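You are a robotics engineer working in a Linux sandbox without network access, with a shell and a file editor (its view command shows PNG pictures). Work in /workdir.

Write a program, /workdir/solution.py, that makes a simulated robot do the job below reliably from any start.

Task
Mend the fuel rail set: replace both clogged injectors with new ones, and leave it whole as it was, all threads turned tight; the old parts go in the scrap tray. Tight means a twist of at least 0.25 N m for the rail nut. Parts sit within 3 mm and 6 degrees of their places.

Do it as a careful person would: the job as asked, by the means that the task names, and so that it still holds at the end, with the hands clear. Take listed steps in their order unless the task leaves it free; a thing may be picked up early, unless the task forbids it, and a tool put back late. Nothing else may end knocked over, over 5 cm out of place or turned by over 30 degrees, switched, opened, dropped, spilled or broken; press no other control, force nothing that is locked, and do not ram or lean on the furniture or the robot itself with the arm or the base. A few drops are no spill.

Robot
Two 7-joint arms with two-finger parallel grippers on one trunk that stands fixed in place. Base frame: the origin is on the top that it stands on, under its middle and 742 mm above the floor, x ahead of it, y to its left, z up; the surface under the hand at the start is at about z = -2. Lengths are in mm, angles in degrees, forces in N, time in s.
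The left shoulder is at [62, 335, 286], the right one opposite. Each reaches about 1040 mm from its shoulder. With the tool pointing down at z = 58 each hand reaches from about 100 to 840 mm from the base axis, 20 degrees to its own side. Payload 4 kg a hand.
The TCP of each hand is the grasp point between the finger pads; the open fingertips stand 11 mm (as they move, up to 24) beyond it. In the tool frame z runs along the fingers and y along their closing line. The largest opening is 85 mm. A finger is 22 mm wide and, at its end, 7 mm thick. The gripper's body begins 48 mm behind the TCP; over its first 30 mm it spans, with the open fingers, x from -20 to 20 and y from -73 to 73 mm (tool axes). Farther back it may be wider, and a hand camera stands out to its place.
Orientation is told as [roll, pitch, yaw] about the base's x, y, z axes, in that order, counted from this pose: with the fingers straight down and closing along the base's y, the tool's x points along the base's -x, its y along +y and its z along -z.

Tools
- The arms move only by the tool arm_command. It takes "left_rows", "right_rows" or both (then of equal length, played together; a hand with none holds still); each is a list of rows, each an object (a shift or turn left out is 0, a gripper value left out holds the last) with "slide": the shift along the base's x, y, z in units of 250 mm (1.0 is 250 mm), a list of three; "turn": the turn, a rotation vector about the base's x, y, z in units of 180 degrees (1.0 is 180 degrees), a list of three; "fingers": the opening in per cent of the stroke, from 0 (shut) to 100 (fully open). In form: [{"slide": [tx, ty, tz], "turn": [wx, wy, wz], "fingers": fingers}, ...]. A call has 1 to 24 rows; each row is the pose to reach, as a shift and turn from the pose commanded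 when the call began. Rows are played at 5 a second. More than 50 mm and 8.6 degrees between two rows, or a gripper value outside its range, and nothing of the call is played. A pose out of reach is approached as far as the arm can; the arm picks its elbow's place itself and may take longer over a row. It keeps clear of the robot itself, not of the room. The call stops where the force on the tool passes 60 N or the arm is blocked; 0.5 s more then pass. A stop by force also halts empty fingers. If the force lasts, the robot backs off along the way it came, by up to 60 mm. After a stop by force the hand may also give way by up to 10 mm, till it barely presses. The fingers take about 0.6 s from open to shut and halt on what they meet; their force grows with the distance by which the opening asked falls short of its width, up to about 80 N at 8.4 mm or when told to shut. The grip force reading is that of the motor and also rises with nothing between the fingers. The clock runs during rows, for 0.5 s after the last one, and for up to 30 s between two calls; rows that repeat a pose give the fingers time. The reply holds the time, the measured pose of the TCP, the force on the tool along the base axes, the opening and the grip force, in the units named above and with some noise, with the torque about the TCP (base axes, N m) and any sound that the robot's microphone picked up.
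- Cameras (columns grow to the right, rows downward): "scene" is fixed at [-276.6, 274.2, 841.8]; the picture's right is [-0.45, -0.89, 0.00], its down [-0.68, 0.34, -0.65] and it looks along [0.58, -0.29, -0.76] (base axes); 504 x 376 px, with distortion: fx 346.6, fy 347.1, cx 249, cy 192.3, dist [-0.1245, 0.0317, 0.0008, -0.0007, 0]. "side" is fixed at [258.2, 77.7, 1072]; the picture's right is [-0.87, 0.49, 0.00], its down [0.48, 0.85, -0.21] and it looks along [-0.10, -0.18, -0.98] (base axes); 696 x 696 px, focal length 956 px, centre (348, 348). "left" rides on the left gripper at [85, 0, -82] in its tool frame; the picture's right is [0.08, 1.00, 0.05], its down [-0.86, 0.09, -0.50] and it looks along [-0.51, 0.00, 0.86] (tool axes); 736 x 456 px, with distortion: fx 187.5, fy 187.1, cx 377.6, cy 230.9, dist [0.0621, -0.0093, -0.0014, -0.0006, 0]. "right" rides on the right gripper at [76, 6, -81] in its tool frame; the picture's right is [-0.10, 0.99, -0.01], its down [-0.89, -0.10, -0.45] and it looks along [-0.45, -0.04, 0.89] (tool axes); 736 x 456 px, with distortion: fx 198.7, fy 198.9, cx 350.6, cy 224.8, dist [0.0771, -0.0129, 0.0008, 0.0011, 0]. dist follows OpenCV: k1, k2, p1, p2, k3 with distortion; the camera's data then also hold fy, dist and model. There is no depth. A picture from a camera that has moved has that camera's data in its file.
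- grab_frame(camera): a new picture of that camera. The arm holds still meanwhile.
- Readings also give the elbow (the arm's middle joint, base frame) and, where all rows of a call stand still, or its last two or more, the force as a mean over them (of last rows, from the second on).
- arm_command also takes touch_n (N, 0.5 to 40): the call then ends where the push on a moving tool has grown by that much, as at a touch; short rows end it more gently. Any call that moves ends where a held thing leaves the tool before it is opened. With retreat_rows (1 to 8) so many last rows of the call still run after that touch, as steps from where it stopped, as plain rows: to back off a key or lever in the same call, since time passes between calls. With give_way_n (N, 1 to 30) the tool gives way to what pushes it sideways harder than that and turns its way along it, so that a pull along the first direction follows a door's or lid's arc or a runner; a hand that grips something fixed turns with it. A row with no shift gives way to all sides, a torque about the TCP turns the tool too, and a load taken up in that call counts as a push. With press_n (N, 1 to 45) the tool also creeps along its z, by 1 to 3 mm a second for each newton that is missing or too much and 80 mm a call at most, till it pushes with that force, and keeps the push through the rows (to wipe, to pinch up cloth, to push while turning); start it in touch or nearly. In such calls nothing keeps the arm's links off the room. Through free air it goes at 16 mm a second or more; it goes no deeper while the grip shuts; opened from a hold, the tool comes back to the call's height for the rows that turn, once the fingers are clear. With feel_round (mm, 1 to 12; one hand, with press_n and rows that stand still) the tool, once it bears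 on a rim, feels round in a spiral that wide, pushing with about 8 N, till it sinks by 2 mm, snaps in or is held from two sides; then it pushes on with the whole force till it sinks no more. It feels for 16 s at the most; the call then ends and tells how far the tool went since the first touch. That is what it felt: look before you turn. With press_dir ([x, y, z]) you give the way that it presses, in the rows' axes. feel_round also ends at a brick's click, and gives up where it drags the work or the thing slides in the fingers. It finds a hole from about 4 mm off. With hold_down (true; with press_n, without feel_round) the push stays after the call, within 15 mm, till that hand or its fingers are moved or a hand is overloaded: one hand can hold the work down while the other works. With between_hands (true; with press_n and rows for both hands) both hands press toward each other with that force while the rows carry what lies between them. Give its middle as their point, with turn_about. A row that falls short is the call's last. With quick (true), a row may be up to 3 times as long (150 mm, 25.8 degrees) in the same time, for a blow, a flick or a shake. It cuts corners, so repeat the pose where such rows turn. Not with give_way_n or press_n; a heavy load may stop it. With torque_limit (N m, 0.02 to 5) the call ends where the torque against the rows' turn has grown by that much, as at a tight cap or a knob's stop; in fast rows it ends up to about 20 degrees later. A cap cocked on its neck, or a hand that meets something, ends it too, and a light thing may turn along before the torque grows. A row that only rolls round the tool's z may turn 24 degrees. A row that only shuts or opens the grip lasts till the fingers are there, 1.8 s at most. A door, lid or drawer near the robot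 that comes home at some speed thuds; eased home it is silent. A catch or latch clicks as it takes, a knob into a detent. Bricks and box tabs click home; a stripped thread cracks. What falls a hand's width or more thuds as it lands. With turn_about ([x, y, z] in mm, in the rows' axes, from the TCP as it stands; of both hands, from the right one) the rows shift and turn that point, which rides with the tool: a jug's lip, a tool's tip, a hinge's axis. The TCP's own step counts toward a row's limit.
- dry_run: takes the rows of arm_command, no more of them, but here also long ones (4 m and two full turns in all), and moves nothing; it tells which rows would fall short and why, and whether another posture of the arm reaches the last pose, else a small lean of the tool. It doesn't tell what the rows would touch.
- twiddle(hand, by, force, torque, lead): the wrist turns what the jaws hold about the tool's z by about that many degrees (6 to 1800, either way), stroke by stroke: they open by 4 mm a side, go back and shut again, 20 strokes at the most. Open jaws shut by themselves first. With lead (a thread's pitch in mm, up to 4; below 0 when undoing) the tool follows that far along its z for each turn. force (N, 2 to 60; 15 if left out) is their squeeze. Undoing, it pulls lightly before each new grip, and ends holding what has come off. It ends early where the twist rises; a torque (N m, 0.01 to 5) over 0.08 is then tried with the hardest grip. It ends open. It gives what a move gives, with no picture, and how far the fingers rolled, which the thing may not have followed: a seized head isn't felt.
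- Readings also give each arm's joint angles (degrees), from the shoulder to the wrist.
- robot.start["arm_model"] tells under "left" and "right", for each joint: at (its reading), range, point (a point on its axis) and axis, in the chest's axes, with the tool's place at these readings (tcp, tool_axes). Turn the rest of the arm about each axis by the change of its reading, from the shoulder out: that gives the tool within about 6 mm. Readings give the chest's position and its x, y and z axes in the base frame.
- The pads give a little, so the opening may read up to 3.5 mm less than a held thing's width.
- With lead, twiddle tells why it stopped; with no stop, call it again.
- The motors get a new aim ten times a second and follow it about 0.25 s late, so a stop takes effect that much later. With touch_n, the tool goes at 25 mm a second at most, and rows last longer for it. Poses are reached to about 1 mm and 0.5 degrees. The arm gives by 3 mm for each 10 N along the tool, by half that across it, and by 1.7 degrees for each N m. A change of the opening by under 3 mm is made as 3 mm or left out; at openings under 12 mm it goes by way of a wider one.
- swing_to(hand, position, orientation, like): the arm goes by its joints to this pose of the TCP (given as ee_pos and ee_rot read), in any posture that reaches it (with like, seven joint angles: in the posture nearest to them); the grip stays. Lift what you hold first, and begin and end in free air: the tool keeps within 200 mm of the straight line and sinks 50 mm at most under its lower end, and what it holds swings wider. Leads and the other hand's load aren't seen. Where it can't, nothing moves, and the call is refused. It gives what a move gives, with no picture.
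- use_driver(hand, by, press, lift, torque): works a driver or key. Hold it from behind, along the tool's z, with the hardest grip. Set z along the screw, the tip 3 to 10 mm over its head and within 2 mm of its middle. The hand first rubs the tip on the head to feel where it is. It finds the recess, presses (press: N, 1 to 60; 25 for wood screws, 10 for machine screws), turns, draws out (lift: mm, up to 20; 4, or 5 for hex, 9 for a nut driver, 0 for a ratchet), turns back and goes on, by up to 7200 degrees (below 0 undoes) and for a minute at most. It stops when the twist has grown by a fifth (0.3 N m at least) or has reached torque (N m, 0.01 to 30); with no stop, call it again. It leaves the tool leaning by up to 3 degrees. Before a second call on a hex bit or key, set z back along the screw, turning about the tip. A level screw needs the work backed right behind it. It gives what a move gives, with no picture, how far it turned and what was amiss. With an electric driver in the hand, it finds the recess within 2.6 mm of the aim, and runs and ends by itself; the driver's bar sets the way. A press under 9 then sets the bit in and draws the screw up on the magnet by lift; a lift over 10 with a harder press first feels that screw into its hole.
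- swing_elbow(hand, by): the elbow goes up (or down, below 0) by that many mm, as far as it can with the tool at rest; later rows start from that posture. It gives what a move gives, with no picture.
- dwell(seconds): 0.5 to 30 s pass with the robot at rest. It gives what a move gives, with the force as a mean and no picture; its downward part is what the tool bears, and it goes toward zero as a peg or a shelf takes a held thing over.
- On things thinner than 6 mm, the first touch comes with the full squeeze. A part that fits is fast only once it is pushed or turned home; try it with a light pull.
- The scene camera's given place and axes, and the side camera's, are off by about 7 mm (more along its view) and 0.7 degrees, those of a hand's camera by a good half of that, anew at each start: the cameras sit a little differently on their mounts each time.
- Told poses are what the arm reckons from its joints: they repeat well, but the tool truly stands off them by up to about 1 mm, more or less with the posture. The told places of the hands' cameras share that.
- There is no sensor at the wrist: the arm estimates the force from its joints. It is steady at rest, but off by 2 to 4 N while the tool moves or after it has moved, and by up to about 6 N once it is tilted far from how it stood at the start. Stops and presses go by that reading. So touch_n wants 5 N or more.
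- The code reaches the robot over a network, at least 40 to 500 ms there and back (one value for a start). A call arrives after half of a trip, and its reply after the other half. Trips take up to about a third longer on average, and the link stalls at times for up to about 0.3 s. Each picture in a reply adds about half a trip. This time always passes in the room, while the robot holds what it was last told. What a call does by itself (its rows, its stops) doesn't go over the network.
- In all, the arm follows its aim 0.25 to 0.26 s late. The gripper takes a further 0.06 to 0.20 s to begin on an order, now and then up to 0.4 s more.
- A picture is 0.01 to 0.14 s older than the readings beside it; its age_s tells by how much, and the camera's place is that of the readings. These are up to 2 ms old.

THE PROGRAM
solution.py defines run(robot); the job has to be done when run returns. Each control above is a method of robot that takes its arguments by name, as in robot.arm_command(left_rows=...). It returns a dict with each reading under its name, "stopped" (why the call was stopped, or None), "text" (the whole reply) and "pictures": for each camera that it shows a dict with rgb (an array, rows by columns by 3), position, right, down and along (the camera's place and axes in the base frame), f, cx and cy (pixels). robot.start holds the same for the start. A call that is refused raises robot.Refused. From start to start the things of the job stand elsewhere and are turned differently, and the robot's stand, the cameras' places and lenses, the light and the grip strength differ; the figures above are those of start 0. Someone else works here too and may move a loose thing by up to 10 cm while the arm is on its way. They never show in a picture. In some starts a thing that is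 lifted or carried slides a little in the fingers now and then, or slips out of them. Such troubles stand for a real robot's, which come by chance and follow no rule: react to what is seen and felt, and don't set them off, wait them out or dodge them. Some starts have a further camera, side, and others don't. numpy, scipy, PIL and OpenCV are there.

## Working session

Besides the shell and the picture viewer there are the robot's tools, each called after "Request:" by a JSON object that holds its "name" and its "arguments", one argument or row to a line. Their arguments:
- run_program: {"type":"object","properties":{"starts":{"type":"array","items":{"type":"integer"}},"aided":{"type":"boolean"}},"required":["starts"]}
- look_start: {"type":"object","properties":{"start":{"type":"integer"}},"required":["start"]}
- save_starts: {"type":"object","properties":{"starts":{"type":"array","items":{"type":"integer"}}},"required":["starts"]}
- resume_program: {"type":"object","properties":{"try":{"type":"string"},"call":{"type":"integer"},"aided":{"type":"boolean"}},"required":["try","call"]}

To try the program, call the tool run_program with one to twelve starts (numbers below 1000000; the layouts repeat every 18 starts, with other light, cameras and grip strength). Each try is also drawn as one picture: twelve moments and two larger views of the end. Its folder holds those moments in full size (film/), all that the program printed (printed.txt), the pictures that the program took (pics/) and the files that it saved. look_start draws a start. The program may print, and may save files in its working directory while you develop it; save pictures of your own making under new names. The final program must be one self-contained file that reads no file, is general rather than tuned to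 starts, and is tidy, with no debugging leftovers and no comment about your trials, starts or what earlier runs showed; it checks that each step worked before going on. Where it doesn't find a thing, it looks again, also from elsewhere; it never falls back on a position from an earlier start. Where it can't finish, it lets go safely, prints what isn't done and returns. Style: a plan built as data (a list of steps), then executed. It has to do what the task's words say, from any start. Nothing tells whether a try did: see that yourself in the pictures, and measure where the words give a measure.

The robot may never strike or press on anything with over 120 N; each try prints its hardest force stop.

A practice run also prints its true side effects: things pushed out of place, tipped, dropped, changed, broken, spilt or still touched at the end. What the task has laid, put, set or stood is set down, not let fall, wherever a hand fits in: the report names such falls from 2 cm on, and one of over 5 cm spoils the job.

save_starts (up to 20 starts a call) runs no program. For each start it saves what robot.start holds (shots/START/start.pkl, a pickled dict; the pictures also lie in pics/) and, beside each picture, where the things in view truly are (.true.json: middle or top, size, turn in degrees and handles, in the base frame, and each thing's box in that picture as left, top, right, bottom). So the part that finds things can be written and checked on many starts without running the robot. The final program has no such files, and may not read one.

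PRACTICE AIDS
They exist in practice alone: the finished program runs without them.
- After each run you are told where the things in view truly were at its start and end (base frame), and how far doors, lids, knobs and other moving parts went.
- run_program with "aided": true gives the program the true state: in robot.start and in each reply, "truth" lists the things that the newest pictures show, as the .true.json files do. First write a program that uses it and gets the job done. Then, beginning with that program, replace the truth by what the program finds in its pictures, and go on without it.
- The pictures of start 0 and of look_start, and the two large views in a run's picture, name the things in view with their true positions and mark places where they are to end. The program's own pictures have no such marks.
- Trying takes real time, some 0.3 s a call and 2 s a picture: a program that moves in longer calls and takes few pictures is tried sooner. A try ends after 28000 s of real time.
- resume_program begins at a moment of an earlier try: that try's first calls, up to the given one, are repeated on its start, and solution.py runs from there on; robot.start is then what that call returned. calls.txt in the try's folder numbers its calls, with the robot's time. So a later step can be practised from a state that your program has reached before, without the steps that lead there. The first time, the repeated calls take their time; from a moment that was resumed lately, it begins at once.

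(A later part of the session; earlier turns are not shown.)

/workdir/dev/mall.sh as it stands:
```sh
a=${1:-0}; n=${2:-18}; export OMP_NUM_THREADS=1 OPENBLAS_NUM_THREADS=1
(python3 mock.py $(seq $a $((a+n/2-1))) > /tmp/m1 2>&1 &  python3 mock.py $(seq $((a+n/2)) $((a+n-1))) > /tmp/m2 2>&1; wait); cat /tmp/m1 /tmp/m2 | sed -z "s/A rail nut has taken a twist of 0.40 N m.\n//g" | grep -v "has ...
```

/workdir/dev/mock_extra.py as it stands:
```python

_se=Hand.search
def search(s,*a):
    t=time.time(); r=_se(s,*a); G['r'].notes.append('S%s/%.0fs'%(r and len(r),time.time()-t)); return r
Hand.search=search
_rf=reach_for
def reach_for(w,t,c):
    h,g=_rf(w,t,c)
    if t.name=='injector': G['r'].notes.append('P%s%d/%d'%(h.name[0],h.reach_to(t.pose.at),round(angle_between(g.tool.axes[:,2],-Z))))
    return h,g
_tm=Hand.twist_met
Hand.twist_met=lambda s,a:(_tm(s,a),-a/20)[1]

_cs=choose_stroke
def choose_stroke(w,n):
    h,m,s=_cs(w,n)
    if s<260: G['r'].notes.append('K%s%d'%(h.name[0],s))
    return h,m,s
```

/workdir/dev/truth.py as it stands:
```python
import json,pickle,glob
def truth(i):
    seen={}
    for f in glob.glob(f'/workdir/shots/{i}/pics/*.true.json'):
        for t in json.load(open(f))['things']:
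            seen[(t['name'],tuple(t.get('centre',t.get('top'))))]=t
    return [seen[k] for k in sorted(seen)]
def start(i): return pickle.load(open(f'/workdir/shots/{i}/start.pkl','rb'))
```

```bash
cd /workdir/dev && time bash mall.sh 108 18; grep -n "ELBOW" -B6 -A6 mock.py | head -50
```

```text
108 ok sim 1201 cpu 30 [236 -26 -80] Pl300/0 Tl40 S32/0s Pr325/0 Tr40 l:side r23 A0 l:awkward r13 l:side r15 A0
109 ok sim 1157 cpu 26 [216 82 -84] Kr170 Pl206/9 Tl40 Pl323/0 Tl40 l:side r6 A0 S36/0s r:side r47 A1 Kr170
110 ok sim 1164 cpu 26 ELBOW ELBOW ELBOW [276 86 -102] Pl279/0 Tl40 Pl392/0 Tl40 S22/0s r:side r32 A1 S41/0s S24/0s r:side r9 A1
111 ok sim 1167 cpu 27 [275 83 -80] Pr436/0 Tr40 Pr380/0 Tr40 l:side r12 A0 S29/0s r:side r4 A1
112 ok sim 1169 cpu 26 [220 67 -80] Kr170 Pl218/0 Tl40 Pl277/0 Tl40 l:side r20 A0 S33/0s r:side r34 A1 Kr170 S31/0s
113 ok sim 1160 cpu 27 [281 96 -89] Pl298/0 Tl40 Pl346/0 Tl40 r:side r53 A0 l:side r42 A0
114 ok sim 1169 cpu 27 [271 67 -82] Pl368/0 Tl52 S20/0s Pr367/0 Tr40 l:side r4 A0 S38/0s r:side r17 A0
115 ok sim 1226 cpu 30 [267 40 -77] Pl266/0 Tl40 Pr356/0 Tr40 S53/0s r:side r14 A0 l:awkward r16 l:side r20 A0
116 ok sim 1156 cpu 26 [309 -92 -89] Pr418/0 Tr40 Pr322/0 Tr40 r:side r15 A1 r:side r31 A1 S21/0s
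117 ok sim 1138 cpu 26 ELBOW ELBOW ELBOW [232 109 -95] Pl256/0 Tl40 Pl305/0 Tl40 r:side r14 A1 l:side r36 A1
118 ok sim 1151 cpu 26 [275 -98 -101] Pr288/0 Tr40 Pr237/0 Tr40 S30/0s r:side r46 A0 r:side r12 A0
119 ok sim 1169 cpu 27 [283 -45 -89] Pl343/0 Tl40 Pr281/0 Tr52 r:side r27 A0 r:side r24 A1
120 ok sim 1163 cpu 27 [280 48 -96] Pl334/0 Tl40 Pr407/0 Tr40 l:side r32 A1 S36/0s r:side r26 A0
121 ok sim 1159 cpu 26 [270 63 -92] Pl314/0 Tl40 S40/0s Pl366/0 Tl40 S34/0s r:side r5 A1 S37/0s r:side r18 A1
122 ok sim 1172 cpu 26 [251 -83 -55] Pr361/0 Tr52 Pr297/0 Tr52 S28/0s r:side r-1 A0 S34/0s r:side r5 A0 S23/0s S30/0s
123 ok sim 1174 cpu 26 [293 -51 -81] Pl347/0 Tl40 Pr388/0 Tr52 r:side r11 A1 r:side r18 A1
124 ok sim 1160 cpu 26 [268 85 -98] Pr428/0 Tr52 Pr358/0 Tr52 S31/0s r:side r12 A5 r:side r38 A1
125 ok sim 1184 cpu 27 [206 -73 -84] Pl331/0 Tl40 Pl396/0 Tl40 S34/0s l:side r15 A1 S36/0s S14/0s r:side r22 A1 S21/0s
26-                    assert norm(a)<=50 and (norm(b)<=8.6 or norm(b)<=24 and norm(np.cross(b,p.axes[:,2]))<.5),(a,b)
27-                    if 'fingers' in r: s.r[n+'_finger_gap']=r['fingers']*.85 or local('width') or getattr(local('grasp'),'width',23); s.t+=.6
28-                return s.put(n,p)
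29-    def dry_run(s,**k): return dict(text='every row is in reach')
30-    def swing_to(s,hand,position,orientation,like):
31-        s.t+=10; s.notes.append('SWING(%s)'%local('title')); return s.put(hand,Pose(np.array(position),Rotation.from_euler('xyz',orientation,degrees=True).as_matrix()@DOWN))
32:    def swing_elbow(s,**k): s.notes.append('ELBOW'); return dict(s.r)
33-
34-class FV:
35-    def __init__(s,h): s.camera=h.pose@h.mount; s.clear=1
36-    def without(s,p): return s
37-    def seen_from(s,p): return s
38-Hand.look=lambda s,p=None:FV(s); Hand.calibrate=lambda *a:0; Hand.take_picture=lambda s:0
real	4m5.661s
user	7m56.526s
sys	0m0.702s
```

```bash
cd /workdir/dev && ./final.sh; wc /workdir/solution.py; sed -n 1,520p /workdir/solution.py
```

```text
used once: ['__matmul__', '__call__', 'run']
unused in fit_on_edge ['row', 'row']
unused in fits ['reach', 'table']
unused in fits ['table']
lines 2298 longest 120
2115:            print("A clogged injector has fallen into the tray, where no hand fits round it.")
2248:    print(f"A rail nut has taken a twist of {nut.twist:.2f} N m.")
2282:            print(f"Trouble in the step '{title}': {trouble}.")
2293:            print("Not done: " + "; ".join(title for title, *_ in PLAN[number:-1] or [step]) + ".")
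2296:        print("Not done: the pads slip on a rail nut before it is surely tight.")
2298:        print("The fuel rail set is mended.")
18:# ---------------------------------------------------------------- geometry
174:# ---------------------------------------------------------------- the robot's shape
247:# ---------------------------------------------------------------- pictures
249:# A tint is the least of some linear mixes of r, g and b; a pixel has it where it passes a share of its brightness.
524:# ---------------------------------------------------------------- the parts' shapes
526:# The manifold's frame: on the table between the studs, x along the row, y toward the plenum.
537:# The rail, from the middle of its cups' rims.
545:# A nut, from the boss on its underside. Its faces are told by their rims and holes,
546:# and by rings that lie in the hole, on the face, inside the rim and outside it.
553:# Points on a nut's side as seen from its x, and points just beside it.
559:# An injector, from the tip of its nozzle, with the connector toward -y.
568:# The spares holder, from the table under its middle.
573:# The leaflet's stand, from the middle of its front edge; x runs from -1 to 1 over its width.
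578:# ---------------------------------------------------------------- the hands
967:# ---------------------------------------------------------------- the loose things
1340:# ---------------------------------------------------------------- the bench
1587:# ---------------------------------------------------------------- looking, taking and putting down
1936:# ---------------------------------------------------------------- the steps
8b2de6f7d6635d9e97c8f65658e32f00  ../solution.py
  2298  13513 112889 /workdir/solution.py
"""Mends the fuel rail set: nuts and rail off, clogged injectors out, new ones in, rail and nuts back on.

Lengths are in mm and angles in degrees. Part sizes are nominal; the set's own scale is measured.
"""
import contextlib
import copy
import functools
import itertools
from dataclasses import dataclass, replace

import cv2
import numpy as np
from scipy.ndimage import map_coordinates
from scipy.optimize import least_squares
from scipy.spatial import ConvexHull
from scipy.spatial.transform import Rotation

# ---------------------------------------------------------------- geometry

X, Y, Z = np.eye(3)
ORIGIN = np.zeros(3)
DOWN = np.diag([-1.0, 1.0, -1.0])


class Trouble(Exception):
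    """A step has not worked."""


class NoRoom(Trouble):
    """No arm can get to a place; nothing has been touched."""


def norm(v):
    return np.linalg.norm(v, axis=-1)


def unit(v):
    return np.asarray(v, float) / np.maximum(norm(v), 1e-12)[..., None]


def turn(vector):
    """The rotation by a rotation vector in degrees."""
    return cv2.Rodrigues(np.radians(np.asarray(vector, float)))[0]


def turn_vector(axes):
    return Rotation.from_matrix(axes).as_rotvec(degrees=True)


def heading(v):
    return np.degrees(np.arctan2(v[1], v[0]))


def angle_between(a, b):
    return np.degrees(np.arccos(np.clip(unit(a) @ unit(b), -1, 1)))


def wrap(angle):
    return (angle + 180) % 360 - 180


def axes_from(z, x):
    """Axes with this z, and with x as near to the given one as can be."""
    z = unit(z)
    x = unit(x - z * (x @ z))
    return np.column_stack([x, np.cross(z, x), z])


def tilted(axes, tilt):
    """The axes turned the shortest way until their z is at this angle to the vertical."""
    return turn(unit(np.cross(axes[:, 2], Z)) * (angle_between(axes[:, 2], Z) - tilt)) @ axes


@dataclass(frozen=True, eq=False)
class Pose:
    """A place and three axes (columns). Calling it maps points out of its frame."""
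    at: np.ndarray
    axes: np.ndarray

    def __call__(self, points):
        return np.asarray(points, float) @ self.axes.T + self.at

    def __matmul__(self, other):
        return Pose(self(other.at), self.axes @ other.axes)

    def place(self, parts, scale=1.0):
        return [self(part * scale) for part in parts]

    def local(self, points):
        return (np.asarray(points, float) - self.at) @ self.axes

    def inverse(self):
        return Pose(self.local(ORIGIN), self.axes.T)

    def moved(self, shift):
        return Pose(self.at + shift, self.axes)

    def turned(self, vector):
        return Pose(self.at, turn(vector) @ self.axes)

    def backed(self, distance):
        """Drawn back along its own z."""
        return self.moved(-distance * self.axes[:, 2])

    def way_to(self, other):
        """The shift and the rotation vector that lead to another pose."""
        return other.at - self.at, turn_vector(other.axes @ self.axes.T)

    def nudged(self, change):
        """Shifted by change[:3] and turned by change[3:6], both in its own axes."""
        return Pose(self(change[:3]), self.axes @ turn(change[3:6]))


def upright(at, yaw=0.0):
    return Pose(np.asarray(at, float), turn(Z * yaw))


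def from_above(at, facing):
    """The pose of a tool that points down, with its camera toward this heading."""
    return Pose(np.asarray(at, float), axes_from(-Z, turn(Z * facing) @ X))


def box(xs, ys, zs):
    return np.array(list(itertools.product(xs, ys, zs)), float)


def lathe(*rings, sides=24):
    """The vertices of rings (z, radius) round the z axis."""
    a = np.arange(sides) * 2 * np.pi / sides
    return np.vstack([np.column_stack([r * np.cos(a), r * np.sin(a), np.full(sides, z)]) for z, r in rings])


def rod(start, end, radius):
    along = np.subtract(end, start, dtype=float)
    pose = Pose(np.asarray(start, float), axes_from(along, np.eye(3)[abs(along).argmin()]))
    return pose(lathe((0, radius), (norm(along), radius), sides=12))


def wireframe(parts, spacing):
    """Points along the edges and face diagonals of convex parts."""
    points = []
    for part in parts:
        edges = {edge for face in ConvexHull(part).simplices for edge in itertools.combinations(sorted(face), 2)}
        points += [part] + [np.linspace(part[a], part[b], int(norm(part[a] - part[b]) / spacing) + 2)[1:-1]
                            for a, b in edges]
    return np.vstack(points)


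class Solid:
    """Convex parts, given by their vertices and grown by margins, to which distances can be measured."""

    def __init__(self, parts, margins=0.0):
        self.parts = list(parts)
        margins = np.broadcast_to(margins, len(self.parts))[:, None]
        self.faces = [np.unique(ConvexHull(part).equations.round(5), axis=0) - margin * (0, 0, 0, 1)
                      for part, margin in zip(self.parts, margins)]
        self.lows = np.array([part.min(0) for part in self.parts]) - margins
        self.highs = np.array([part.max(0) for part in self.parts]) + margins

    def clearance(self, points, enough=60.0):
        """The least distance of the points, negative inside; off edges and corners it errs on the short side."""
        points = np.ascontiguousarray(points.T)
        apart = np.maximum(self.lows - points.max(1), points.min(1) - self.highs).max(1)
        for k in np.argsort(apart):
            if apart[k] >= enough:
                break
            outside = np.maximum(self.lows[k, :, None] - points, points - self.highs[k, :, None]).max(0)
            near = outside < enough
            beyond = (self.faces[k][:, :3] @ points[:, near] + self.faces[k][:, 3:]).max(0)
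            enough = np.maximum(beyond, outside[near]).min(initial=enough)
        return float(enough)


# ---------------------------------------------------------------- the robot's shape

OPEN = 85.3
SHOULDER = np.array([60.0, 330.0, 285.6])
UPPER_ARM, FOREARM, HAND_LENGTH = 420.8, 314.4, 309.5
JOINTS_EASY = np.array([(-120, 120), (-60, 90), (-1, 1), (25, 134), (-100, 100), (28, 100), (-110, 110)])
JOINTS_POSSIBLE = np.array([(-165, 165), (-110, 120), (-2, 2), (10, 142), (-150, 150), (12, 113), (-150, 150)])
JOINT_LEVERS = np.array([1, 1, 0, 0.8, 0.5, 0.6, 0.25])
WRIST_PARTS = [lathe((-135, 40), (-350, 50), sides=12), box((30, 74), (-47, 47), (-170, -133)),
               box((30, 115), (-24, 24), (-128, -68))]
STAND_PARTS = ([lathe((-15, 60), (135, 60)), box((-115, 0), (-36, 36), (85, 135)),
                rod((-20, 0, 100), (-100, 0, 750), 32)]
               + [part + SHOULDER * (1, side, 0) for side in (-1, 1)
                  for part in (box((-52, 52), (-52, 52), (-15, 6)), lathe((0, 48), (200, 48), (250, 58), (335, 58)))])


def fingertip(gap):
    """How far the fingertips stand beyond the TCP at this opening."""
    return np.sqrt(57.15 ** 2 - (gap / 2 - 5.4) ** 2) - 32.3


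def gripper_parts(gap):
    """The gripper as convex parts in the tool frame."""
    h, t = gap / 2, fingertip(gap)
    knuckle = box((-13.5, 13.5), (h + 21, h + 31), (t - 55, t - 46))
    hinge = box((-19.5, 19.5), (h + 1, h + 13), (t - 50, t - 39))
    finger = [box((-11, 11), (h, h + 7), (t - 38, t)),
              box((-7.5, 7.5), (h + 6, h + 14), (t - 42, t - 5)),
              np.vstack([knuckle, hinge * (0.7, 1, 1)]),
              np.vstack([knuckle, box((-13.5, 13.5), (50, 63 + h / 8), (-68 - h / 2, -60 - h / 2))]),
              np.vstack([hinge, box((-19.5, 19.5), (7, 19), (-83, -72))])]
    body = [lathe((-56, 30), (-73, 40), (-135, 40), sides=12), box((-58, -35), (-15, 15), (-118, -82))]
    return finger + [part * (1, -1, 1) for part in finger] + body


@functools.lru_cache(maxsize=None)
def hand_points(gap):
    """Points all over the gripper, its camera and the wrist, in the tool frame."""
    return np.vstack([wireframe(gripper_parts(gap), 12), wireframe(WRIST_PARTS, 30)])


def joints_for(side, tool):
    """The joint angles that give a tool pose with the elbow up (side: 1 left, -1 right)."""
    wrist = tool.backed(HAND_LENGTH).at - SHOULDER * (1, side, 1)
    bend = np.arccos(np.clip((wrist @ wrist - UPPER_ARM ** 2 - FOREARM ** 2) / (2 * UPPER_ARM * FOREARM), -1, 1))
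    lean = np.arctan2(norm(wrist[:2]), wrist[2])
    lean -= np.arctan2(FOREARM * np.sin(bend), UPPER_ARM + FOREARM * np.cos(bend))
    m = (turn(Z * heading(wrist)) @ turn(Y * np.degrees(lean + bend))).T @ tool.axes * (-1, -1, 1)
    rest = [lean, 0, bend, side * np.arctan2(m[1, 2], m[0, 2]), np.arccos(np.clip(m[2, 2], -1, 1)),
            side * np.arctan2(m[2, 1], -m[2, 0])]
    return np.array([-side * heading(wrist), *np.degrees(rest)])


def tool_for(side, joints):
    """The inverse of joints_for."""
    upper = turn(Z * -side * joints[0]) @ turn(Y * joints[1])
    fore = upper @ turn(Y * joints[3])
    axes = fore @ turn(Z * side * joints[4]) @ turn(Y * joints[5]) @ turn(Z * (side * joints[6] + 180))
    wrist = SHOULDER * (1, side, 1) + UPPER_ARM * upper[:, 2] + FOREARM * fore[:, 2]
    return Pose(wrist + HAND_LENGTH * axes[:, 2], axes)


def elbow_for(side, tool):
    joints = joints_for(side, tool)
    return SHOULDER * (1, side, 1) + turn(Z * -side * joints[0]) @ turn(Y * joints[1]) @ (UPPER_ARM * Z)


def strain(side, tool):
    """0 for an easy posture, 1 more for each joint that is close to its end, infinite out of reach."""
    shares = ((joints_for(side, tool)[:, None] - JOINTS_EASY) / (JOINTS_POSSIBLE - JOINTS_EASY)).max(1).clip(0)
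    return np.inf if shares.max() > 1 else float(shares @ shares)


# ---------------------------------------------------------------- pictures

# A tint is the least of some linear mixes of r, g and b; a pixel has it where it passes a share of its brightness.
TINTS = {"green": ([(-0.75, 1, -0.25)], 0.5), "blue": ([(-0.7, -0.3, 1)], 0.5), "red": ([(1, -0.8, -0.2)], 0.9),
         "brown": ([(0, 1.3, -1.3), (1, -1, 0), (-0.7, 2, 0)], 0.2),
         "dark": ([(-1 / 3, -1 / 3, -1 / 3)], 0.0), "light": ([(1 / 3, 1 / 3, 1 / 3)], 0.0)}


def sample(image, pixels):
    """The image's values at these pixels, zero outside it."""
    return map_coordinates(image, [pixels[..., 1], pixels[..., 0]], order=1, output=np.float32)


def paint(canvas, pixels, value=1):
    """Fills the convex hull of the pixels."""
    if len(pixels) > 2:
        cv2.fillConvexPoly(canvas, cv2.convexHull(np.round(pixels * 8).astype(np.int32)), value, shift=3)
    return canvas


def camera_of(picture):
    return Pose(np.array(picture["position"], float),
                Rotation.from_matrix(np.column_stack([picture[k] for k in ("right", "down", "along")])).as_matrix())


class View:
    """A white-balanced picture with its camera. `clear` is 1 where it counts, `empty` where it shows no known thing."""

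    def __init__(self, picture, camera):
        self.camera = camera
        self.focal = np.array([picture["f"], picture.get("fy", picture["f"])])
        self.centre = np.array([picture["cx"], picture["cy"]])
        self.dist = np.array(picture.get("dist", np.zeros(5)), float)
        rgb = np.asarray(picture["rgb"], np.float32)
        some = rgb[::4, ::4].reshape(-1, 3) + 1
        some = some[some.mean(1) > np.percentile(some.mean(1), 30)]
        some = some / some.mean(1, keepdims=True)
        greyish = some[np.ptp(some, axis=1) <= np.percentile(np.ptp(some, axis=1), 60)]
        self.rgb = rgb / np.median(greyish, axis=0)
        self.clear = self.empty = np.ones(rgb.shape[:2], np.uint8)
        self.tints, self.masks = {}, {}

    def project(self, points):
        """The pixels of points; those far outside the lens's field are put well outside the picture."""
        c = self.camera.local(points)
        depth = np.maximum(c[..., 2], np.hypot(c[..., 0], c[..., 1]) / 12 + 1e-9)
        x, y = c[..., 0] / depth, c[..., 1] / depth
        k1, k2, p1, p2, k3 = self.dist
        r = x * x + y * y
        s = np.minimum(r, 5.0)
        gain = 1 + s * (k1 + s * (k2 + s * k3))
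        bent = [x * gain + 2 * p1 * x * y + p2 * (r + 2 * x * x), y * gain + p1 * (r + 2 * y * y) + 2 * p2 * x * y]
        return np.stack(bent, -1) * self.focal + self.centre

    def rays(self, pixels):
        flat = ((np.asarray(pixels, float) - self.centre) / self.focal).reshape(-1, 1, 2)
        flat = cv2.undistortPoints(flat, np.eye(3), self.dist)[:, 0]
        rays = unit(np.column_stack([flat, np.ones(len(flat))])) @ self.camera.axes.T
        return rays.reshape(np.shape(pixels)[:-1] + (3,))

    def hit(self, pixels, height):
        """Where the pixels' rays meet a level plane."""
        rays = self.rays(pixels)
        return self.camera.at + rays * ((height - self.camera.at[2]) / np.minimum(rays[..., 2:], -1e-3))

    def shows(self, points):
        return sample(self.clear, self.project(np.atleast_2d(points))) > 0.99

    def without(self, parts):
        """The same view, with what these parts cover left out."""
        covered = np.zeros_like(self.clear)
        for part in parts:
            points = wireframe([part], 40) if np.ptp(part, axis=0).max() > 150 else part
            paint(covered, self.project(points[unit(self.camera.local(points))[:, 2] > 0.2]))
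        view = copy.copy(self)
        view.clear = self.clear * (cv2.dilate(covered, np.ones((3, 3), np.uint8)) == 0)
        return view

    def seen_from(self, frame):
        """The same view, with its camera given in another frame."""
        view = copy.copy(self)
        view.camera = frame.inverse() @ self.camera
        return view

    def tint(self, name):
        if name not in self.tints:
            self.tints[name] = cv2.GaussianBlur((self.rgb @ np.float32(TINTS[name][0]).T).min(2), (0, 0), 0.6)
        return self.tints[name]

    def mask(self, name):
        if name not in self.masks:
            self.masks[name] = self.tint(name) > 4 + TINTS[name][1] * self.tint("light")
        return self.masks[name] & self.clear


class Chart:
    """A grid of points on a level plane, on which several views can be compared."""

    def __init__(self, xs, ys, height, step):
        self.step = step
        grids = np.meshgrid(np.arange(*xs, step), np.arange(*ys, step), [height], indexing="ij")
        self.points = np.stack(grids, -1)[:, :, 0]

    @classmethod
    def around(cls, point, reach, step):
        return cls((point[0] - reach, point[0] + reach), (point[1] - reach, point[1] + reach), point[2], step)

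    def votes(self, views, mask_of):
        """For each point, the share of the views showing it whose mask holds there."""
        hits, seen = 0.0, 0.0
        for view in views:
            pixels = view.project(self.points)
            hits, seen = hits + sample(mask_of(view), pixels), seen + sample(view.clear, pixels)
        return hits / np.maximum(seen, 1)

    def patches(self, mask, least, most=np.inf):
        """The points of each connected patch with an area (mm2) between the bounds, the largest first."""
        _, labels, stats, _ = cv2.connectedComponentsWithStats(mask.astype(np.uint8))
        areas = stats[:, cv2.CC_STAT_AREA] * self.step ** 2
        return [self.points[labels == k] for k in np.argsort(-areas) if k and least <= areas[k] <= most]


def crossing(sightings):
    """The point nearest to the rays of sightings (view, point); if they leave it open, at the first one's height."""
    weights, target = 0.002 * np.outer(Z, Z), 0.002 * sightings[0][1][2] * Z
    for view, point in sightings:
        ray = unit(point - view.camera.at)
        across = np.eye(3) - np.outer(ray, ray)
        weights, target = weights + across, target + across @ point
    return np.linalg.solve(weights, target)


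def contrast(views, places, pale, dark):
    """For each place, how much lighter (as a logarithm) the views show it at the pale offsets than at the dark ones."""
    total, count = 0.0, 0.5
    for view in views:
        light, means, weight = np.log(view.tint("light") + 10) * view.clear, [], 1.0
        for offsets in (pale, dark):
            pixels = view.project(places[:, None] + offsets)
            seen = sample(view.clear, pixels).mean(1)
            means.append(sample(light, pixels).mean(1) / np.maximum(seen, 1e-3))
            weight = weight * seen
        total, count = total + weight * (means[0] - means[1]), count + weight
    return total / count


def rectangle(points):
    """The smallest level rectangle round points: its pose, with x along its longer side, and its size."""
    centre, size, yaw = cv2.minAreaRect(np.float32(points[:, :2]))
    return upright((*centre, points[0, 2]), yaw + 90 * (size[1] > size[0])), sorted(size, reverse=True)


def hidden(points, eye, cover):
    """Which points a convex part hides from an eye."""
    faces = ConvexHull(cover).equations
    at_eye, at_points = faces[:, :3] @ eye + faces[:, 3], points @ faces[:, :3].T + faces[:, 3]
    crossings = at_eye / (at_eye - at_points + 1e-12)
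    enters = np.where(at_eye > at_points, crossings, 0).max(1)
    leaves = np.where(at_eye > at_points, np.inf, crossings).min(1)
    return (enters < leaves) & (enters < 1 - 1 / norm(points - eye))


def outline(view, parts, covers=()):
    """Points along the outline of convex parts: weights over their vertices, and outward normals.

    Stretches within another part, or behind one of the covers, are left out.
    """
    def polygon(vertices):
        pixels = view.project(vertices)
        order = cv2.convexHull(pixels.astype(np.float32), returnPoints=False)[:, 0]
        sides = pixels[np.roll(order, -1)] - pixels[order]
        normals = unit(sides[:, ::-1] * (1, -1))
        return order, norm(sides), normals, (normals * pixels[order]).sum(1)

    vertices = np.vstack(parts)
    polygons = [polygon(part) for part in parts]
    weights, normals, owners, first = [], [], [], 0
    for k, (order, lengths, outward, _) in enumerate(polygons):
        ends = np.cumsum(lengths)
        along = np.linspace(0, ends[-1], int(np.clip(ends[-1] / 1.5, 16, 240)), endpoint=False) + 1e-6
        side = np.minimum(np.searchsorted(ends, along), len(order) - 1)
        rest = (ends[side] - along) / np.maximum(lengths[side], 1e-9)
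        weight = np.zeros((len(along), len(vertices)))
        weight[np.arange(len(along)), first + order[side]] = rest
        weight[np.arange(len(along)), first + np.roll(order, -1)[side]] += 1 - rest
        weights.append(weight)
        normals.append(outward[side])
        owners.append(np.full(len(along), k))
        first += len(parts[k])
    weights, normals, owners = np.vstack(weights), np.vstack(normals), np.concatenate(owners)
    points = weights @ vertices
    pixels = view.project(points)
    keep = (sample(view.clear, pixels + normals) > 0.99) & (sample(view.clear, pixels - normals) > 0.99)
    for k, (_, _, outward, offsets) in enumerate(polygons):
        keep &= (owners == k) | (((pixels + normals) @ outward.T - offsets).max(1) > 0.7)
    for cover in covers:
        keep &= ~hidden(points, view.camera.at, cover)
    return weights[keep], normals[keep]


def falls(view, tint, pixels, normals):
    """By how much a tint falls along the normals; "any" takes any change of colour, "line" a dark line."""
    def at(name, offset):
        return sample(view.tint(name), pixels + offset * normals)

    if tint == "line":
        return np.minimum(at("light", -1.8), at("light", 1.8)) - at("light", 0)
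    if tint == "any":
        return np.sqrt(sum((at(name, -0.8) - at(name, 0.8)) ** 2 for name in ("light", "blue", "red")))
    return at(tint, -0.8) - at(tint, 0.8)


def find_edges(view, tint, pixels, normals, reach):
    """Where the tint falls most steeply along each normal, within reach pixels, and by how much."""
    steps = np.arange(-reach, reach + 0.01, 0.25)
    fall = falls(view, tint, pixels[:, None] + normals[:, None] * steps[:, None], normals[:, None])
    peak = (fall * (1 - 0.3 * (steps / reach) ** 2)).argmax(1)
    strength = fall[np.arange(len(peak)), peak]
    weight = np.clip(fall - 0.6 * strength[:, None], 1e-9, None) * (abs(steps - steps[peak][:, None]) < 1.6)
    return pixels + normals * ((weight * steps).sum(1) / weight.sum(1))[:, None], strength


def align(views, shape, spreads, reaches=(6, 4, 3, 2.5, 2.5)):
    """Fits a shape's outlines to the edges in the views.

    shape(x) lists (tint, parts, covers); each x is expected within its spread of zero.
    Returns x and, for each outline, the share of it that then lies on an edge.
    """
    spreads = np.array(spreads, float)
    x = np.zeros(len(spreads))
    shares = np.zeros(len(shape(x)))
    for reach in reaches:
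        shapes = [shape(x)] + [shape(x + step) for step in np.diag(spreads * 1e-3)]
        slopes, misses, strengths, owners = [], [], [], []
        for (k, (tint, parts, covers)), view in itertools.product(enumerate(shapes[0]), views):
            weights, normals = outline(view, parts, covers)
            if len(weights) < 4:
                continue
            pixels = view.project(weights @ np.array([np.vstack(version[k][1]) for version in shapes]))
            edges, strength = find_edges(view, tint, pixels[0], normals, reach)
            slopes.append(((pixels[1:] - pixels[0]) * normals).sum(2).T * 1e3)
            misses.append(((edges - pixels[0]) * normals).sum(1))
            strengths.append(np.clip(strength / max(np.percentile(strength, 60), 8.0), 0, 1))
            owners += [k] * len(weights)
        if not slopes:
            break
        slopes, misses, strengths = np.vstack(slopes), np.concatenate(misses), np.concatenate(strengths)
        change = np.zeros(len(x))
        for slack in np.geomspace(reach / 2, reach / 6, 5):
            weighted = slopes.T * strengths ** 2 / (1 + ((misses - slopes @ change) / slack) ** 2)
            change = np.linalg.solve(weighted @ slopes + np.eye(len(x)), weighted @ misses - x / spreads)
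        x = x + change * spreads
        on_edge = (abs(misses - slopes @ change) < 1.0) & (strengths > 0.35)
        shares = np.bincount(owners, on_edge, len(shares)) / np.maximum(np.bincount(owners, None, len(shares)), 1)
    return x, shares


def overlap(views, tint, parts, covers=()):
    """How well the parts cover the patch of a tint where they are, from 0 to 1."""
    middle, both, either = np.vstack(parts).mean(0), 0, 1
    for view in views:
        pixels = view.project(np.vstack(parts))
        span = 1.4 * np.ptp(pixels, axis=0).max()
        corner = (pixels.min(0) + pixels.max(0) - span) / 2
        grid = corner + np.dstack(np.meshgrid(np.arange(96), np.arange(96))) * span / 96
        drawn = np.zeros((96, 96), np.uint8)
        for part in parts:
            paint(drawn, (view.project(part) - corner) * 96 / span)
        for cover in covers:
            if norm(cover.mean(0) - view.camera.at) < norm(middle - view.camera.at):
                paint(drawn, (view.project(cover) - corner) * 96 / span, 2)
        counted = (drawn < 2) & (sample(view.clear, grid) > 0.99)
        seen = sample(view.mask(tint), grid)[counted] > 0.5
        both, either = both + np.sum(seen & (drawn[counted] > 0)), either + np.sum(seen | (drawn[counted] > 0))
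```

```bash
sed -n 1587,1935p /workdir/solution.py
```

```text
# ---------------------------------------------------------------- looking, taking and putting down

SURVEY = [((280, 130, 380), 75), ((260, 130, 380), -165), ((280, 480, 380), 90)]
WIDER_SURVEY = [((200, 60, 300), 170), ((420, 330, 400), 0), ((150, 560, 300), -10), ((330, 0, 420), 0)]
UNSEEN_SPACE = [box((130, 900), (-450, 450), (-10, 160)), box((380, 900), (-450, 450), (-10, 310))]
CLOSE_LOOKS, FAR_LOOKS = (75, 120, 170, 230), (210, 270, 330)
MEETING_PLACES = np.array([(280, 0, 290), (330, 0, 380), (230, 0, 330), (400, 0, 450),
                           (150, 0, 330), (170, 0, 270), (160, 70, 310), (160, -70, 310)], float)
DETOUR = 5.0
GIVING_HAND = Solid(gripper_parts(20 + PLAY) + WRIST_PARTS)


def cheapest(options, room_of, least, ample=15.0):
    """The choice with the lowest cost among pairs (cost, choice), where a lack of room adds to the cost."""
    lowest, best = np.inf, None
    for cost, choice in sorted(options, key=lambda option: option[0]):
        if cost >= lowest:
            break
        room = room_of(choice)
        cost += 4 * max(0.0, (ample - room) / (ample - least)) ** 2
        if room >= least and cost < lowest:
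            lowest, best = cost, choice
    if best is None:
        raise NoRoom("there is no pose with room enough")
    return best


def taking_facings(thing, taker, grip):
    """The costs of the facings with which a hand can take a thing out of the other one's grip, and bring it home."""
    return {facing: cost + strain(taker.side, thing.top_grasp(facing, thing.home).tool)
            for facing, cost in thing.facings.items()
            if GIVING_HAND.clearance(thing.top_grasp(facing, grip).tool(hand_points(OPEN / 2)), 12) >= 12}


class Worker:
    """Both hands at the bench."""

    def __init__(self, robot):
        readings = dict(robot.start)
        self.hands = [Hand(robot, name, readings) for name in ("left", "right")]
        self.overviews = {hand: [(robot.start["pictures"][hand.name], self.robot_parts(hand))] for hand in self.hands}
        self.bench, self.tried = None, []
        self.troubles = Trouble, robot.Refused, ValueError

    def other(self, hand):
        return self.hands[hand is self.hands[0]]

    def holder_of(self, thing):
        return next((hand for hand in self.hands if hand.held is thing), None)

    def surroundings(self, *leave_out):
        held = [hand.held for hand in self.hands]
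        return STAND_PARTS + (self.bench.parts([*held, *leave_out]) if self.bench else UNSEEN_SPACE)

    def travel(self, hand, goal, gap=None):
        table = box((-300, 1200), (-1200, 1200), (-99, self.bench.table if self.bench else 0))
        obstacles = Solid(self.surroundings() + self.other(hand).parts() + [table])
        for _ in range(2):
            if hand.is_wound_up():
                with contextlib.suppress(NoRoom):
                    hand.travel(hand.rest, obstacles)
                    hand.unwind()
            hand.travel(goal, obstacles, gap, self.bench and self.bench.hazard)
            if not hand.is_wound_up():
                break

    def send_to_rest(self, hand):
        if not hand.is_at(hand.rest, 10):
            self.travel(hand, hand.rest)
            hand.unwind()

    def go(self, hand, goal, gap=None):
        """Brings a hand to a pose, with the other one out of the way."""
        self.send_to_rest(self.other(hand))
        self.travel(hand, goal, gap)

    def choose(self, options, leave_out=(), least=2.0, ample=15.0):
        """The best of options (cost, hand, tool poses, opening, ...), less its cost. Those tried before cost more."""
        solids = {hand: Solid(self.surroundings(*leave_out) + self.other(hand).parts(self.other(hand).rest))
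                  for hand in self.hands}
        gauge = functools.cache(lambda hand, gap: hand.gauge(solids[hand], gap))

        def cost_of(cost, hand, poses):
            tried = sum(user is hand and norm(pose.at - poses[0].at) < 10 and abs(pose.axes - poses[0].axes).max() < 0.2
                        for user, pose in self.tried)
            return cost + max(strain(hand.side, pose) for pose in poses) + tried

        def room_of(choice):
            hand, poses, gap = choice[:3]
            points = hand_points(round(gap))
            lowest = min((pose(points)[:, 2] + 20 * (points[:, 2] > -20)).min() for pose in poses)
            return min(map(gauge(hand, gap), poses)) if lowest > self.bench.table + 10 else -np.inf

        choice = cheapest([(cost_of(*option[:3]), option[1:]) for option in options], room_of, least, ample)
        self.tried.append((choice[0], choice[1][0]))
        return choice

    def robot_parts(self, hand):
        """What a hand's camera may see of the arms and their loads."""
        return hand.arm_parts() + hand.pose.place(hand.load) + self.other(hand).parts()

    def look(self, hand, thing=None):
        """A view without the robot and, if a thing is looked for, without what could be taken for it."""
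        view = hand.look().without(self.robot_parts(hand) + (self.bench.lookalikes(thing) if thing else STAND_PARTS))
        if thing:
            view.empty = view.without(self.surroundings(thing)).clear
        return view

    def survey(self, spots):
        """Takes overviews from these spots, sets the cameras right, and returns the views of all overviews so far."""
        views = []
        for hand, overviews in self.overviews.items():
            for place, facing in spots:
                self.go(hand, from_above(np.multiply(place, (1, hand.side, 1)), facing * hand.side), OPEN)
                overviews.append((hand.take_picture(), self.robot_parts(hand)))
            hand.calibrate([picture for picture, _ in overviews])
            views += [hand.look(picture).without(parts + STAND_PARTS) for picture, parts in overviews]
        return views

    def look_at(self, place, distances, hands, thing=None, count=2):
        """Views of a place from different sides."""
        views, blockers = [], Solid(self.surroundings(thing))
        poses = [(distance / 100 + norm(tilt) / 25, from_above(place, facing).turned(tilt).backed(distance))
                 for facing in range(0, 360, 30) for distance in distances
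                 for tilt in [ORIGIN] + [25 * turn(Z * way) @ X for way in range(0, 360, 90)]]
        for _ in range(count):
            options = []
            for hand, (cost, pose) in itertools.product(hands, poses):
                eye = pose(hand.mount.at)
                if all(angle_between(eye - place, view.camera.at - place) > 28 for view in views):
                    cost += 3 * (blockers.clearance(np.linspace(place + 12 * Z, eye, 30)) < 2)
                    cost += hand.reach_to(place) / 600 + norm(hand.aim.way_to(pose)[1]) / 500
                    options.append((cost, hand, [pose], hand.gap if hand.held else OPEN))
            hand, (pose,), gap = self.choose(options, least=10, ample=45)
            self.go(hand, pose, gap)
            views.append(self.look(hand, thing))
            hands = [hand]
        return views

    def locate(self, thing):
        """Finds a thing anew, round its last known place or else all over the table, and returns views that show it."""
        table = self.bench.table
        below = np.array([*thing.middle()[:2], table + 12])
        spots = sorted(box((160, 440), (-450, -150, 150, 450), below[2:]), key=lambda spot: norm(spot - below))
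        looks = [(thing.middle(), CLOSE_LOOKS)] * (not thing.lost) + [(spot, FAR_LOOKS) for spot in (below, *spots)]
        for place, distances in looks:
            with contextlib.suppress(NoRoom):
                for _ in range(3):
                    views = self.look_at(place, distances, self.hands, thing)
                    pose, match = thing.find(views, place, distances[0] + 50, table)
                    if match < FAINT_MATCH:
                        break
                    if match > GOOD_MATCH and distances == CLOSE_LOOKS and norm(thing.middle(pose) - place) < 35:
                        thing.seen_at(pose)
                        return views
                    place, distances = thing.middle(pose), CLOSE_LOOKS
        raise Trouble(f"the {thing.name} is nowhere to be seen")

    def close_on(self, hand, thing, grasp):
        """Goes the last way to a grasp and shuts the fingers."""
        hand.settle(grasp.tool.backed(20))
        if hand.feel(grasp.tool.at - hand.aim.at):
            if norm(hand.pose.at - grasp.tool.at) > 4:
                raise Trouble(f"the fingers met something on their way to the {thing.name}")
            hand.settle(hand.pose.backed(1.5))
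        hand.set_gap(0)
        if not -3.5 < hand.gap - grasp.width < 8:
            raise Trouble(f"the fingers did not shut on the {thing.name}")

    def lift(self, hand, thing, grasp, distance=30):
        """Draws a gripped thing straight up."""
        hand.take(thing, grasp)
        if thing.mounted:
            thing.mounted, thing.taker, thing.home = False, hand, thing.home or hand.pose @ hand.grip
        goal = hand.aim.moved(distance * Z)
        hand.shift(distance * Z, 2)
        if not hand.is_at(goal, 5):
            hand.ease_off()
            thing.mounted = norm(hand.leave().pose.at - thing.home.at) < 10
            raise Trouble(f"the {thing.name} does not come up")

    def pick_up(self, thing, cost_of=lambda hand, hold, grip: 0.0):
        """Takes a loose thing by the best grasp, with cost_of added, and returns the hand."""
        views = self.locate(thing)

        def choose(keep=None):
            options = []
            for hand, grasp in itertools.product(self.hands, thing.grasps(self.bench.table)):
                poses = [grasp.tool.backed(distance) for distance in (0, 20, 40)]
                cost = grasp.cost + cost_of(hand, grasp.hold, grasp.tool.inverse() @ thing.pose)
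                cost -= hand is keep and hand.is_at(poses[-1], 10)
                options += [(cost + extra, hand, poses, grasp.width + play, grasp)
                            for play, extra in ((PLAY, 0), (PLAY / 2, 4))]
            return self.choose(options, [thing], least=-1, ample=8)

        hand, poses, gap, grasp = choose()
        self.go(hand, poses[-1], gap)
        views.append(self.look(hand, thing))
        pose, match = thing.fit(views, thing.pose)
        if min(match, thing.fit(views[-1:], pose)[1]) < FAINT_MATCH:
            raise Trouble(f"the {thing.name} is no longer where it was")
        thing.seen_at(pose)
        self.tried.pop()
        hand, poses, gap, grasp = choose(hand)
        if not hand.is_at(poses[-1], 10) or abs(hand.gap - gap) > 3:
            self.go(hand, poses[-1], gap)
        self.close_on(hand, thing, grasp)
        self.lift(hand, thing, grasp)
        return hand

    def fetch(self, thing):
        """Gets a thing into a hand that holds it by its top and can bring it home, and returns that hand."""
        def cost_of(hand, hold, grip):
            if hold == "top":
                costs = [strain(hand.side, home @ grip.inverse()) + (thing.taker is self.other(hand))
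                         for home in thing.homes()]
            else:
                costs = taking_facings(thing, self.other(hand), grip).values() if hold == "side" else []
            return min([DETOUR, *costs])

        for _ in range(6):
            hand = self.holder_of(thing) or self.pick_up(thing, cost_of)
            if cost_of(hand, hand.grasp.hold, hand.grip) >= DETOUR:
                self.park(hand, [thing.taker] if thing.taker else self.hands)
            elif hand.grasp.hold == "side":
                return self.hand_over(hand, self.other(hand))
            else:
                return hand
        raise Trouble(f"no hand can bring the {thing.name} to its place")

    def let_go(self, hand):
        """Opens the fingers and draws back."""
        if hand.held:
            hand.leave()
        hand.set_gap(min(hand.gap + PLAY, OPEN))
        hand.move(hand.aim.backed(35), 12)

    def park(self, hand, reachers):
        """Sets the held thing down, best where these hands can reach it and after a short way over bare table."""
        thing, options = hand.held, []
        tool = Pose(ORIGIN, tilted(hand.aim.axes, 180) if hand.grasp.laying is None else hand.grasp.laying)
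        tool = tool.moved(-thing.middle(tool @ hand.grip) * (1, 1, 0) - tool(np.vstack(hand.load))[:, 2].min() * Z)
        next_grasp = min(replace(thing, pose=tool @ hand.grip).grasps(0), key=lambda grasp: grasp.cost)
        tools = [tool, next_grasp.tool] if next_grasp.hold == "awkward" else [tool]
        footprint, room_at = wireframe([tool(np.vstack(hand.load))], 30), self.bench.free_room([thing])
        for place in box(range(120, 640, 25), range(-575, 576, 25), (self.bench.table,)):
            if room_at(place[None]) > 35 and 250 < hand.reach_to(place) < 700:
                way = norm(place - hand.aim.at) * (1 + 2 * np.mean(room_at(np.linspace(hand.aim.at, place)) < 5))
                missed = sum(not 250 < user.reach_to(place) < 660 for user in reachers)
                for yaw in range(0, 360, 15 if thing is self.bench.rail else 45):
                    room = room_at(upright(place, yaw)(footprint)).min()
                    if room > 15:
                        cost = (way + abs(wrap(yaw))) / 400 + max(0, 3 - room / 20) ** 2 + 2 * DETOUR * missed
                        options.append((cost, hand, [upright(place, yaw) @ tool for tool in tools], hand.gap + PLAY))
        tool = self.choose(options, least=10, ample=40)[1][0]
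        self.go(hand, tool.moved(22 * Z))
        hand.check_grip()
        if not hand.feel((self.bench.table - 20 - hand.aim(hand_points(round(hand.gap)))[:, 2].min()) * Z):
            raise Trouble(f"the {thing.name} did not come down on the table")
        self.let_go(hand)

    def lower_home(self, hand, above, slack, offsets, force=TOUCH):
        """Lowers the held thing to within slack of its home's height; where it lands higher, tries beside."""
        thing, options = hand.held, []
        for home in thing.homes():
            tool = hand.tool_for_load(home).moved((above + 10) * Z)
            options.append((abs(joints_for(hand.side, tool)[6]) / 200, hand, [tool], hand.gap + PLAY, home))
        _, (hover,), _, home = self.choose(options, least=-3, ample=3)
        self.go(hand, hover)
        for dx, dy, yaw in offsets:
            if not hand.check_grip():
                raise Trouble(f"the {thing.name} has turned in the fingers")
            tool = hand.tool_for_load(home)
            hand.settle(tool.nudged((dx, dy, 0, 0, 0, yaw)).moved(above * Z))
            hand.feel(-(above + 8) * Z, force)
            if hand.pose.at[2] < tool.at[2] + slack:
                return
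            hand.shift((tool.at[2] + above - hand.pose.at[2]) * Z)
        raise Trouble(f"the {thing.name} does not go into its place")

    def meeting_poses(self, giver, taker):
        """Where one hand holds out its thing, where the other takes it by its top, and with which facing."""
        thing, options, places = giver.held, [], zip(MEETING_PLACES, self.bench.hazard(MEETING_PLACES))
        facings = taking_facings(thing, taker, giver.grip)
        facings = {facing: cost for facing, cost in facings.items() if cost < min(facings.values()) + 1}
        for (place, hazard), toward, rise, roll in itertools.product(places, (70, 90, 110, 130), (15, 35, 55, 75),
                                                                     range(0, 360, 20)):
            axis = turn(Z * toward * taker.side) @ turn(Y * -rise) @ X
            pose = Pose(place, axes_from(axis, Z) @ turn(Z * roll))
            giving = giver.tool_for_load(pose)
            cost = strain(giver.side, giving) + hazard / 2
            if cost < 4:
                for facing, extra in facings.items():
                    taking = thing.top_grasp(facing, pose).tool
                    options.append((cost + extra + strain(taker.side, taking), (giving, taking, facing)))
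        room = {hand: hand.gauge(Solid(self.surroundings()), OPEN / 2) for hand in self.hands}
        return cheapest(options, lambda choice: min(room[giver](choice[0]), room[taker](choice[1])), 25, 50)

    def see_held_out(self, giver, taker, taking):
        """Fits a thing that may have slid in one hand. The other looks from two sides and ends ready to take it."""
        thing, gap, views = giver.held, giver.held.top_width + 2 * PLAY, []
        asides = [taking.nudged((0, 0, 0, *change)).backed(distance) for distance in (40, 80)
                  for change in (70 * Z, -70 * Z, -35 * Y, 35 * X, -35 * X)]
        room = taker.gauge(Solid(self.surroundings() + giver.parts()), gap)
        for pose in cheapest([(strain(taker.side, pose), pose) for pose in asides], room, 10), taking.backed(30):
            self.travel(taker, pose, gap)
            views.append(self.look_between(taker))
        views.append(self.look_between(giver))
        tips, expected = giver.pose.backed(4 - fingertip(giver.gap)), giver.pose @ giver.grip
        slid = [tips.nudged((aside, 0, sunk, 0, tilt, 0)) @ tips.inverse() @ expected
                for aside, sunk, tilt in itertools.product((-4, 0, 4), (-3, 1, 5, 9), range(-24, 25, 8))]
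        slid.sort(key=lambda pose: -thing.overlap(views, pose))
        return max((thing.fit(views, pose) for pose in [expected] + slid[:8]), key=lambda fit: fit[1])

    def hand_over(self, giver, taker):
        """Passes a thing that is held by its side to a hand that takes it by its top."""
        thing = giver.held
        giving, taking, facing = self.meeting_poses(giver, taker)
        self.go(giver, giving)
        thing.pose, match = self.see_held_out(giver, taker, taking)
        if match < FAINT_MATCH - 0.1:
            self.park(giver, self.hands)
            raise Trouble(f"the {thing.name} did not lie in the hand as expected")
        giver.grip, grasp = giver.pose.inverse() @ thing.pose, thing.top_grasp(facing)
        self.close_on(taker, thing, grasp)
        taker.take(thing, grasp)
        self.let_go(giver)
        views = [self.look_between(hand) for hand in (taker, giver)]
        taker.know_grip(thing.fit_in_hand([view.seen_from(taker.pose) for view in views], taker.grip), views[0])
        return taker

    def look_between(self, hand):
        other = self.other(hand)
        return hand.look().without(other.pose.place(gripper_parts(other.gap)))

    def draw_back(self):
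        """Takes the hands away from whatever they were at. An empty one lets go first; a load is to be gripped anew."""
        for hand in sorted(self.hands, key=lambda hand: bool(hand.held)):
            if not hand.is_at(hand.rest, 10):
                if hand.held:
                    hand.grasp.hold, hand.grasp.laying = "awkward", None
                else:
                    hand.set_gap(min(hand.gap + PLAY / 2, OPEN))
                way = 30 * (Z if hand.held else -hand.aim.axes[:, 2])
                room = hand.gauge(Solid(self.other(hand).arm_parts() + STAND_PARTS))
                if room(hand.aim.moved(way)) > min(room(hand.aim) - 3, 10):
                    hand.shift(way, 6)
```

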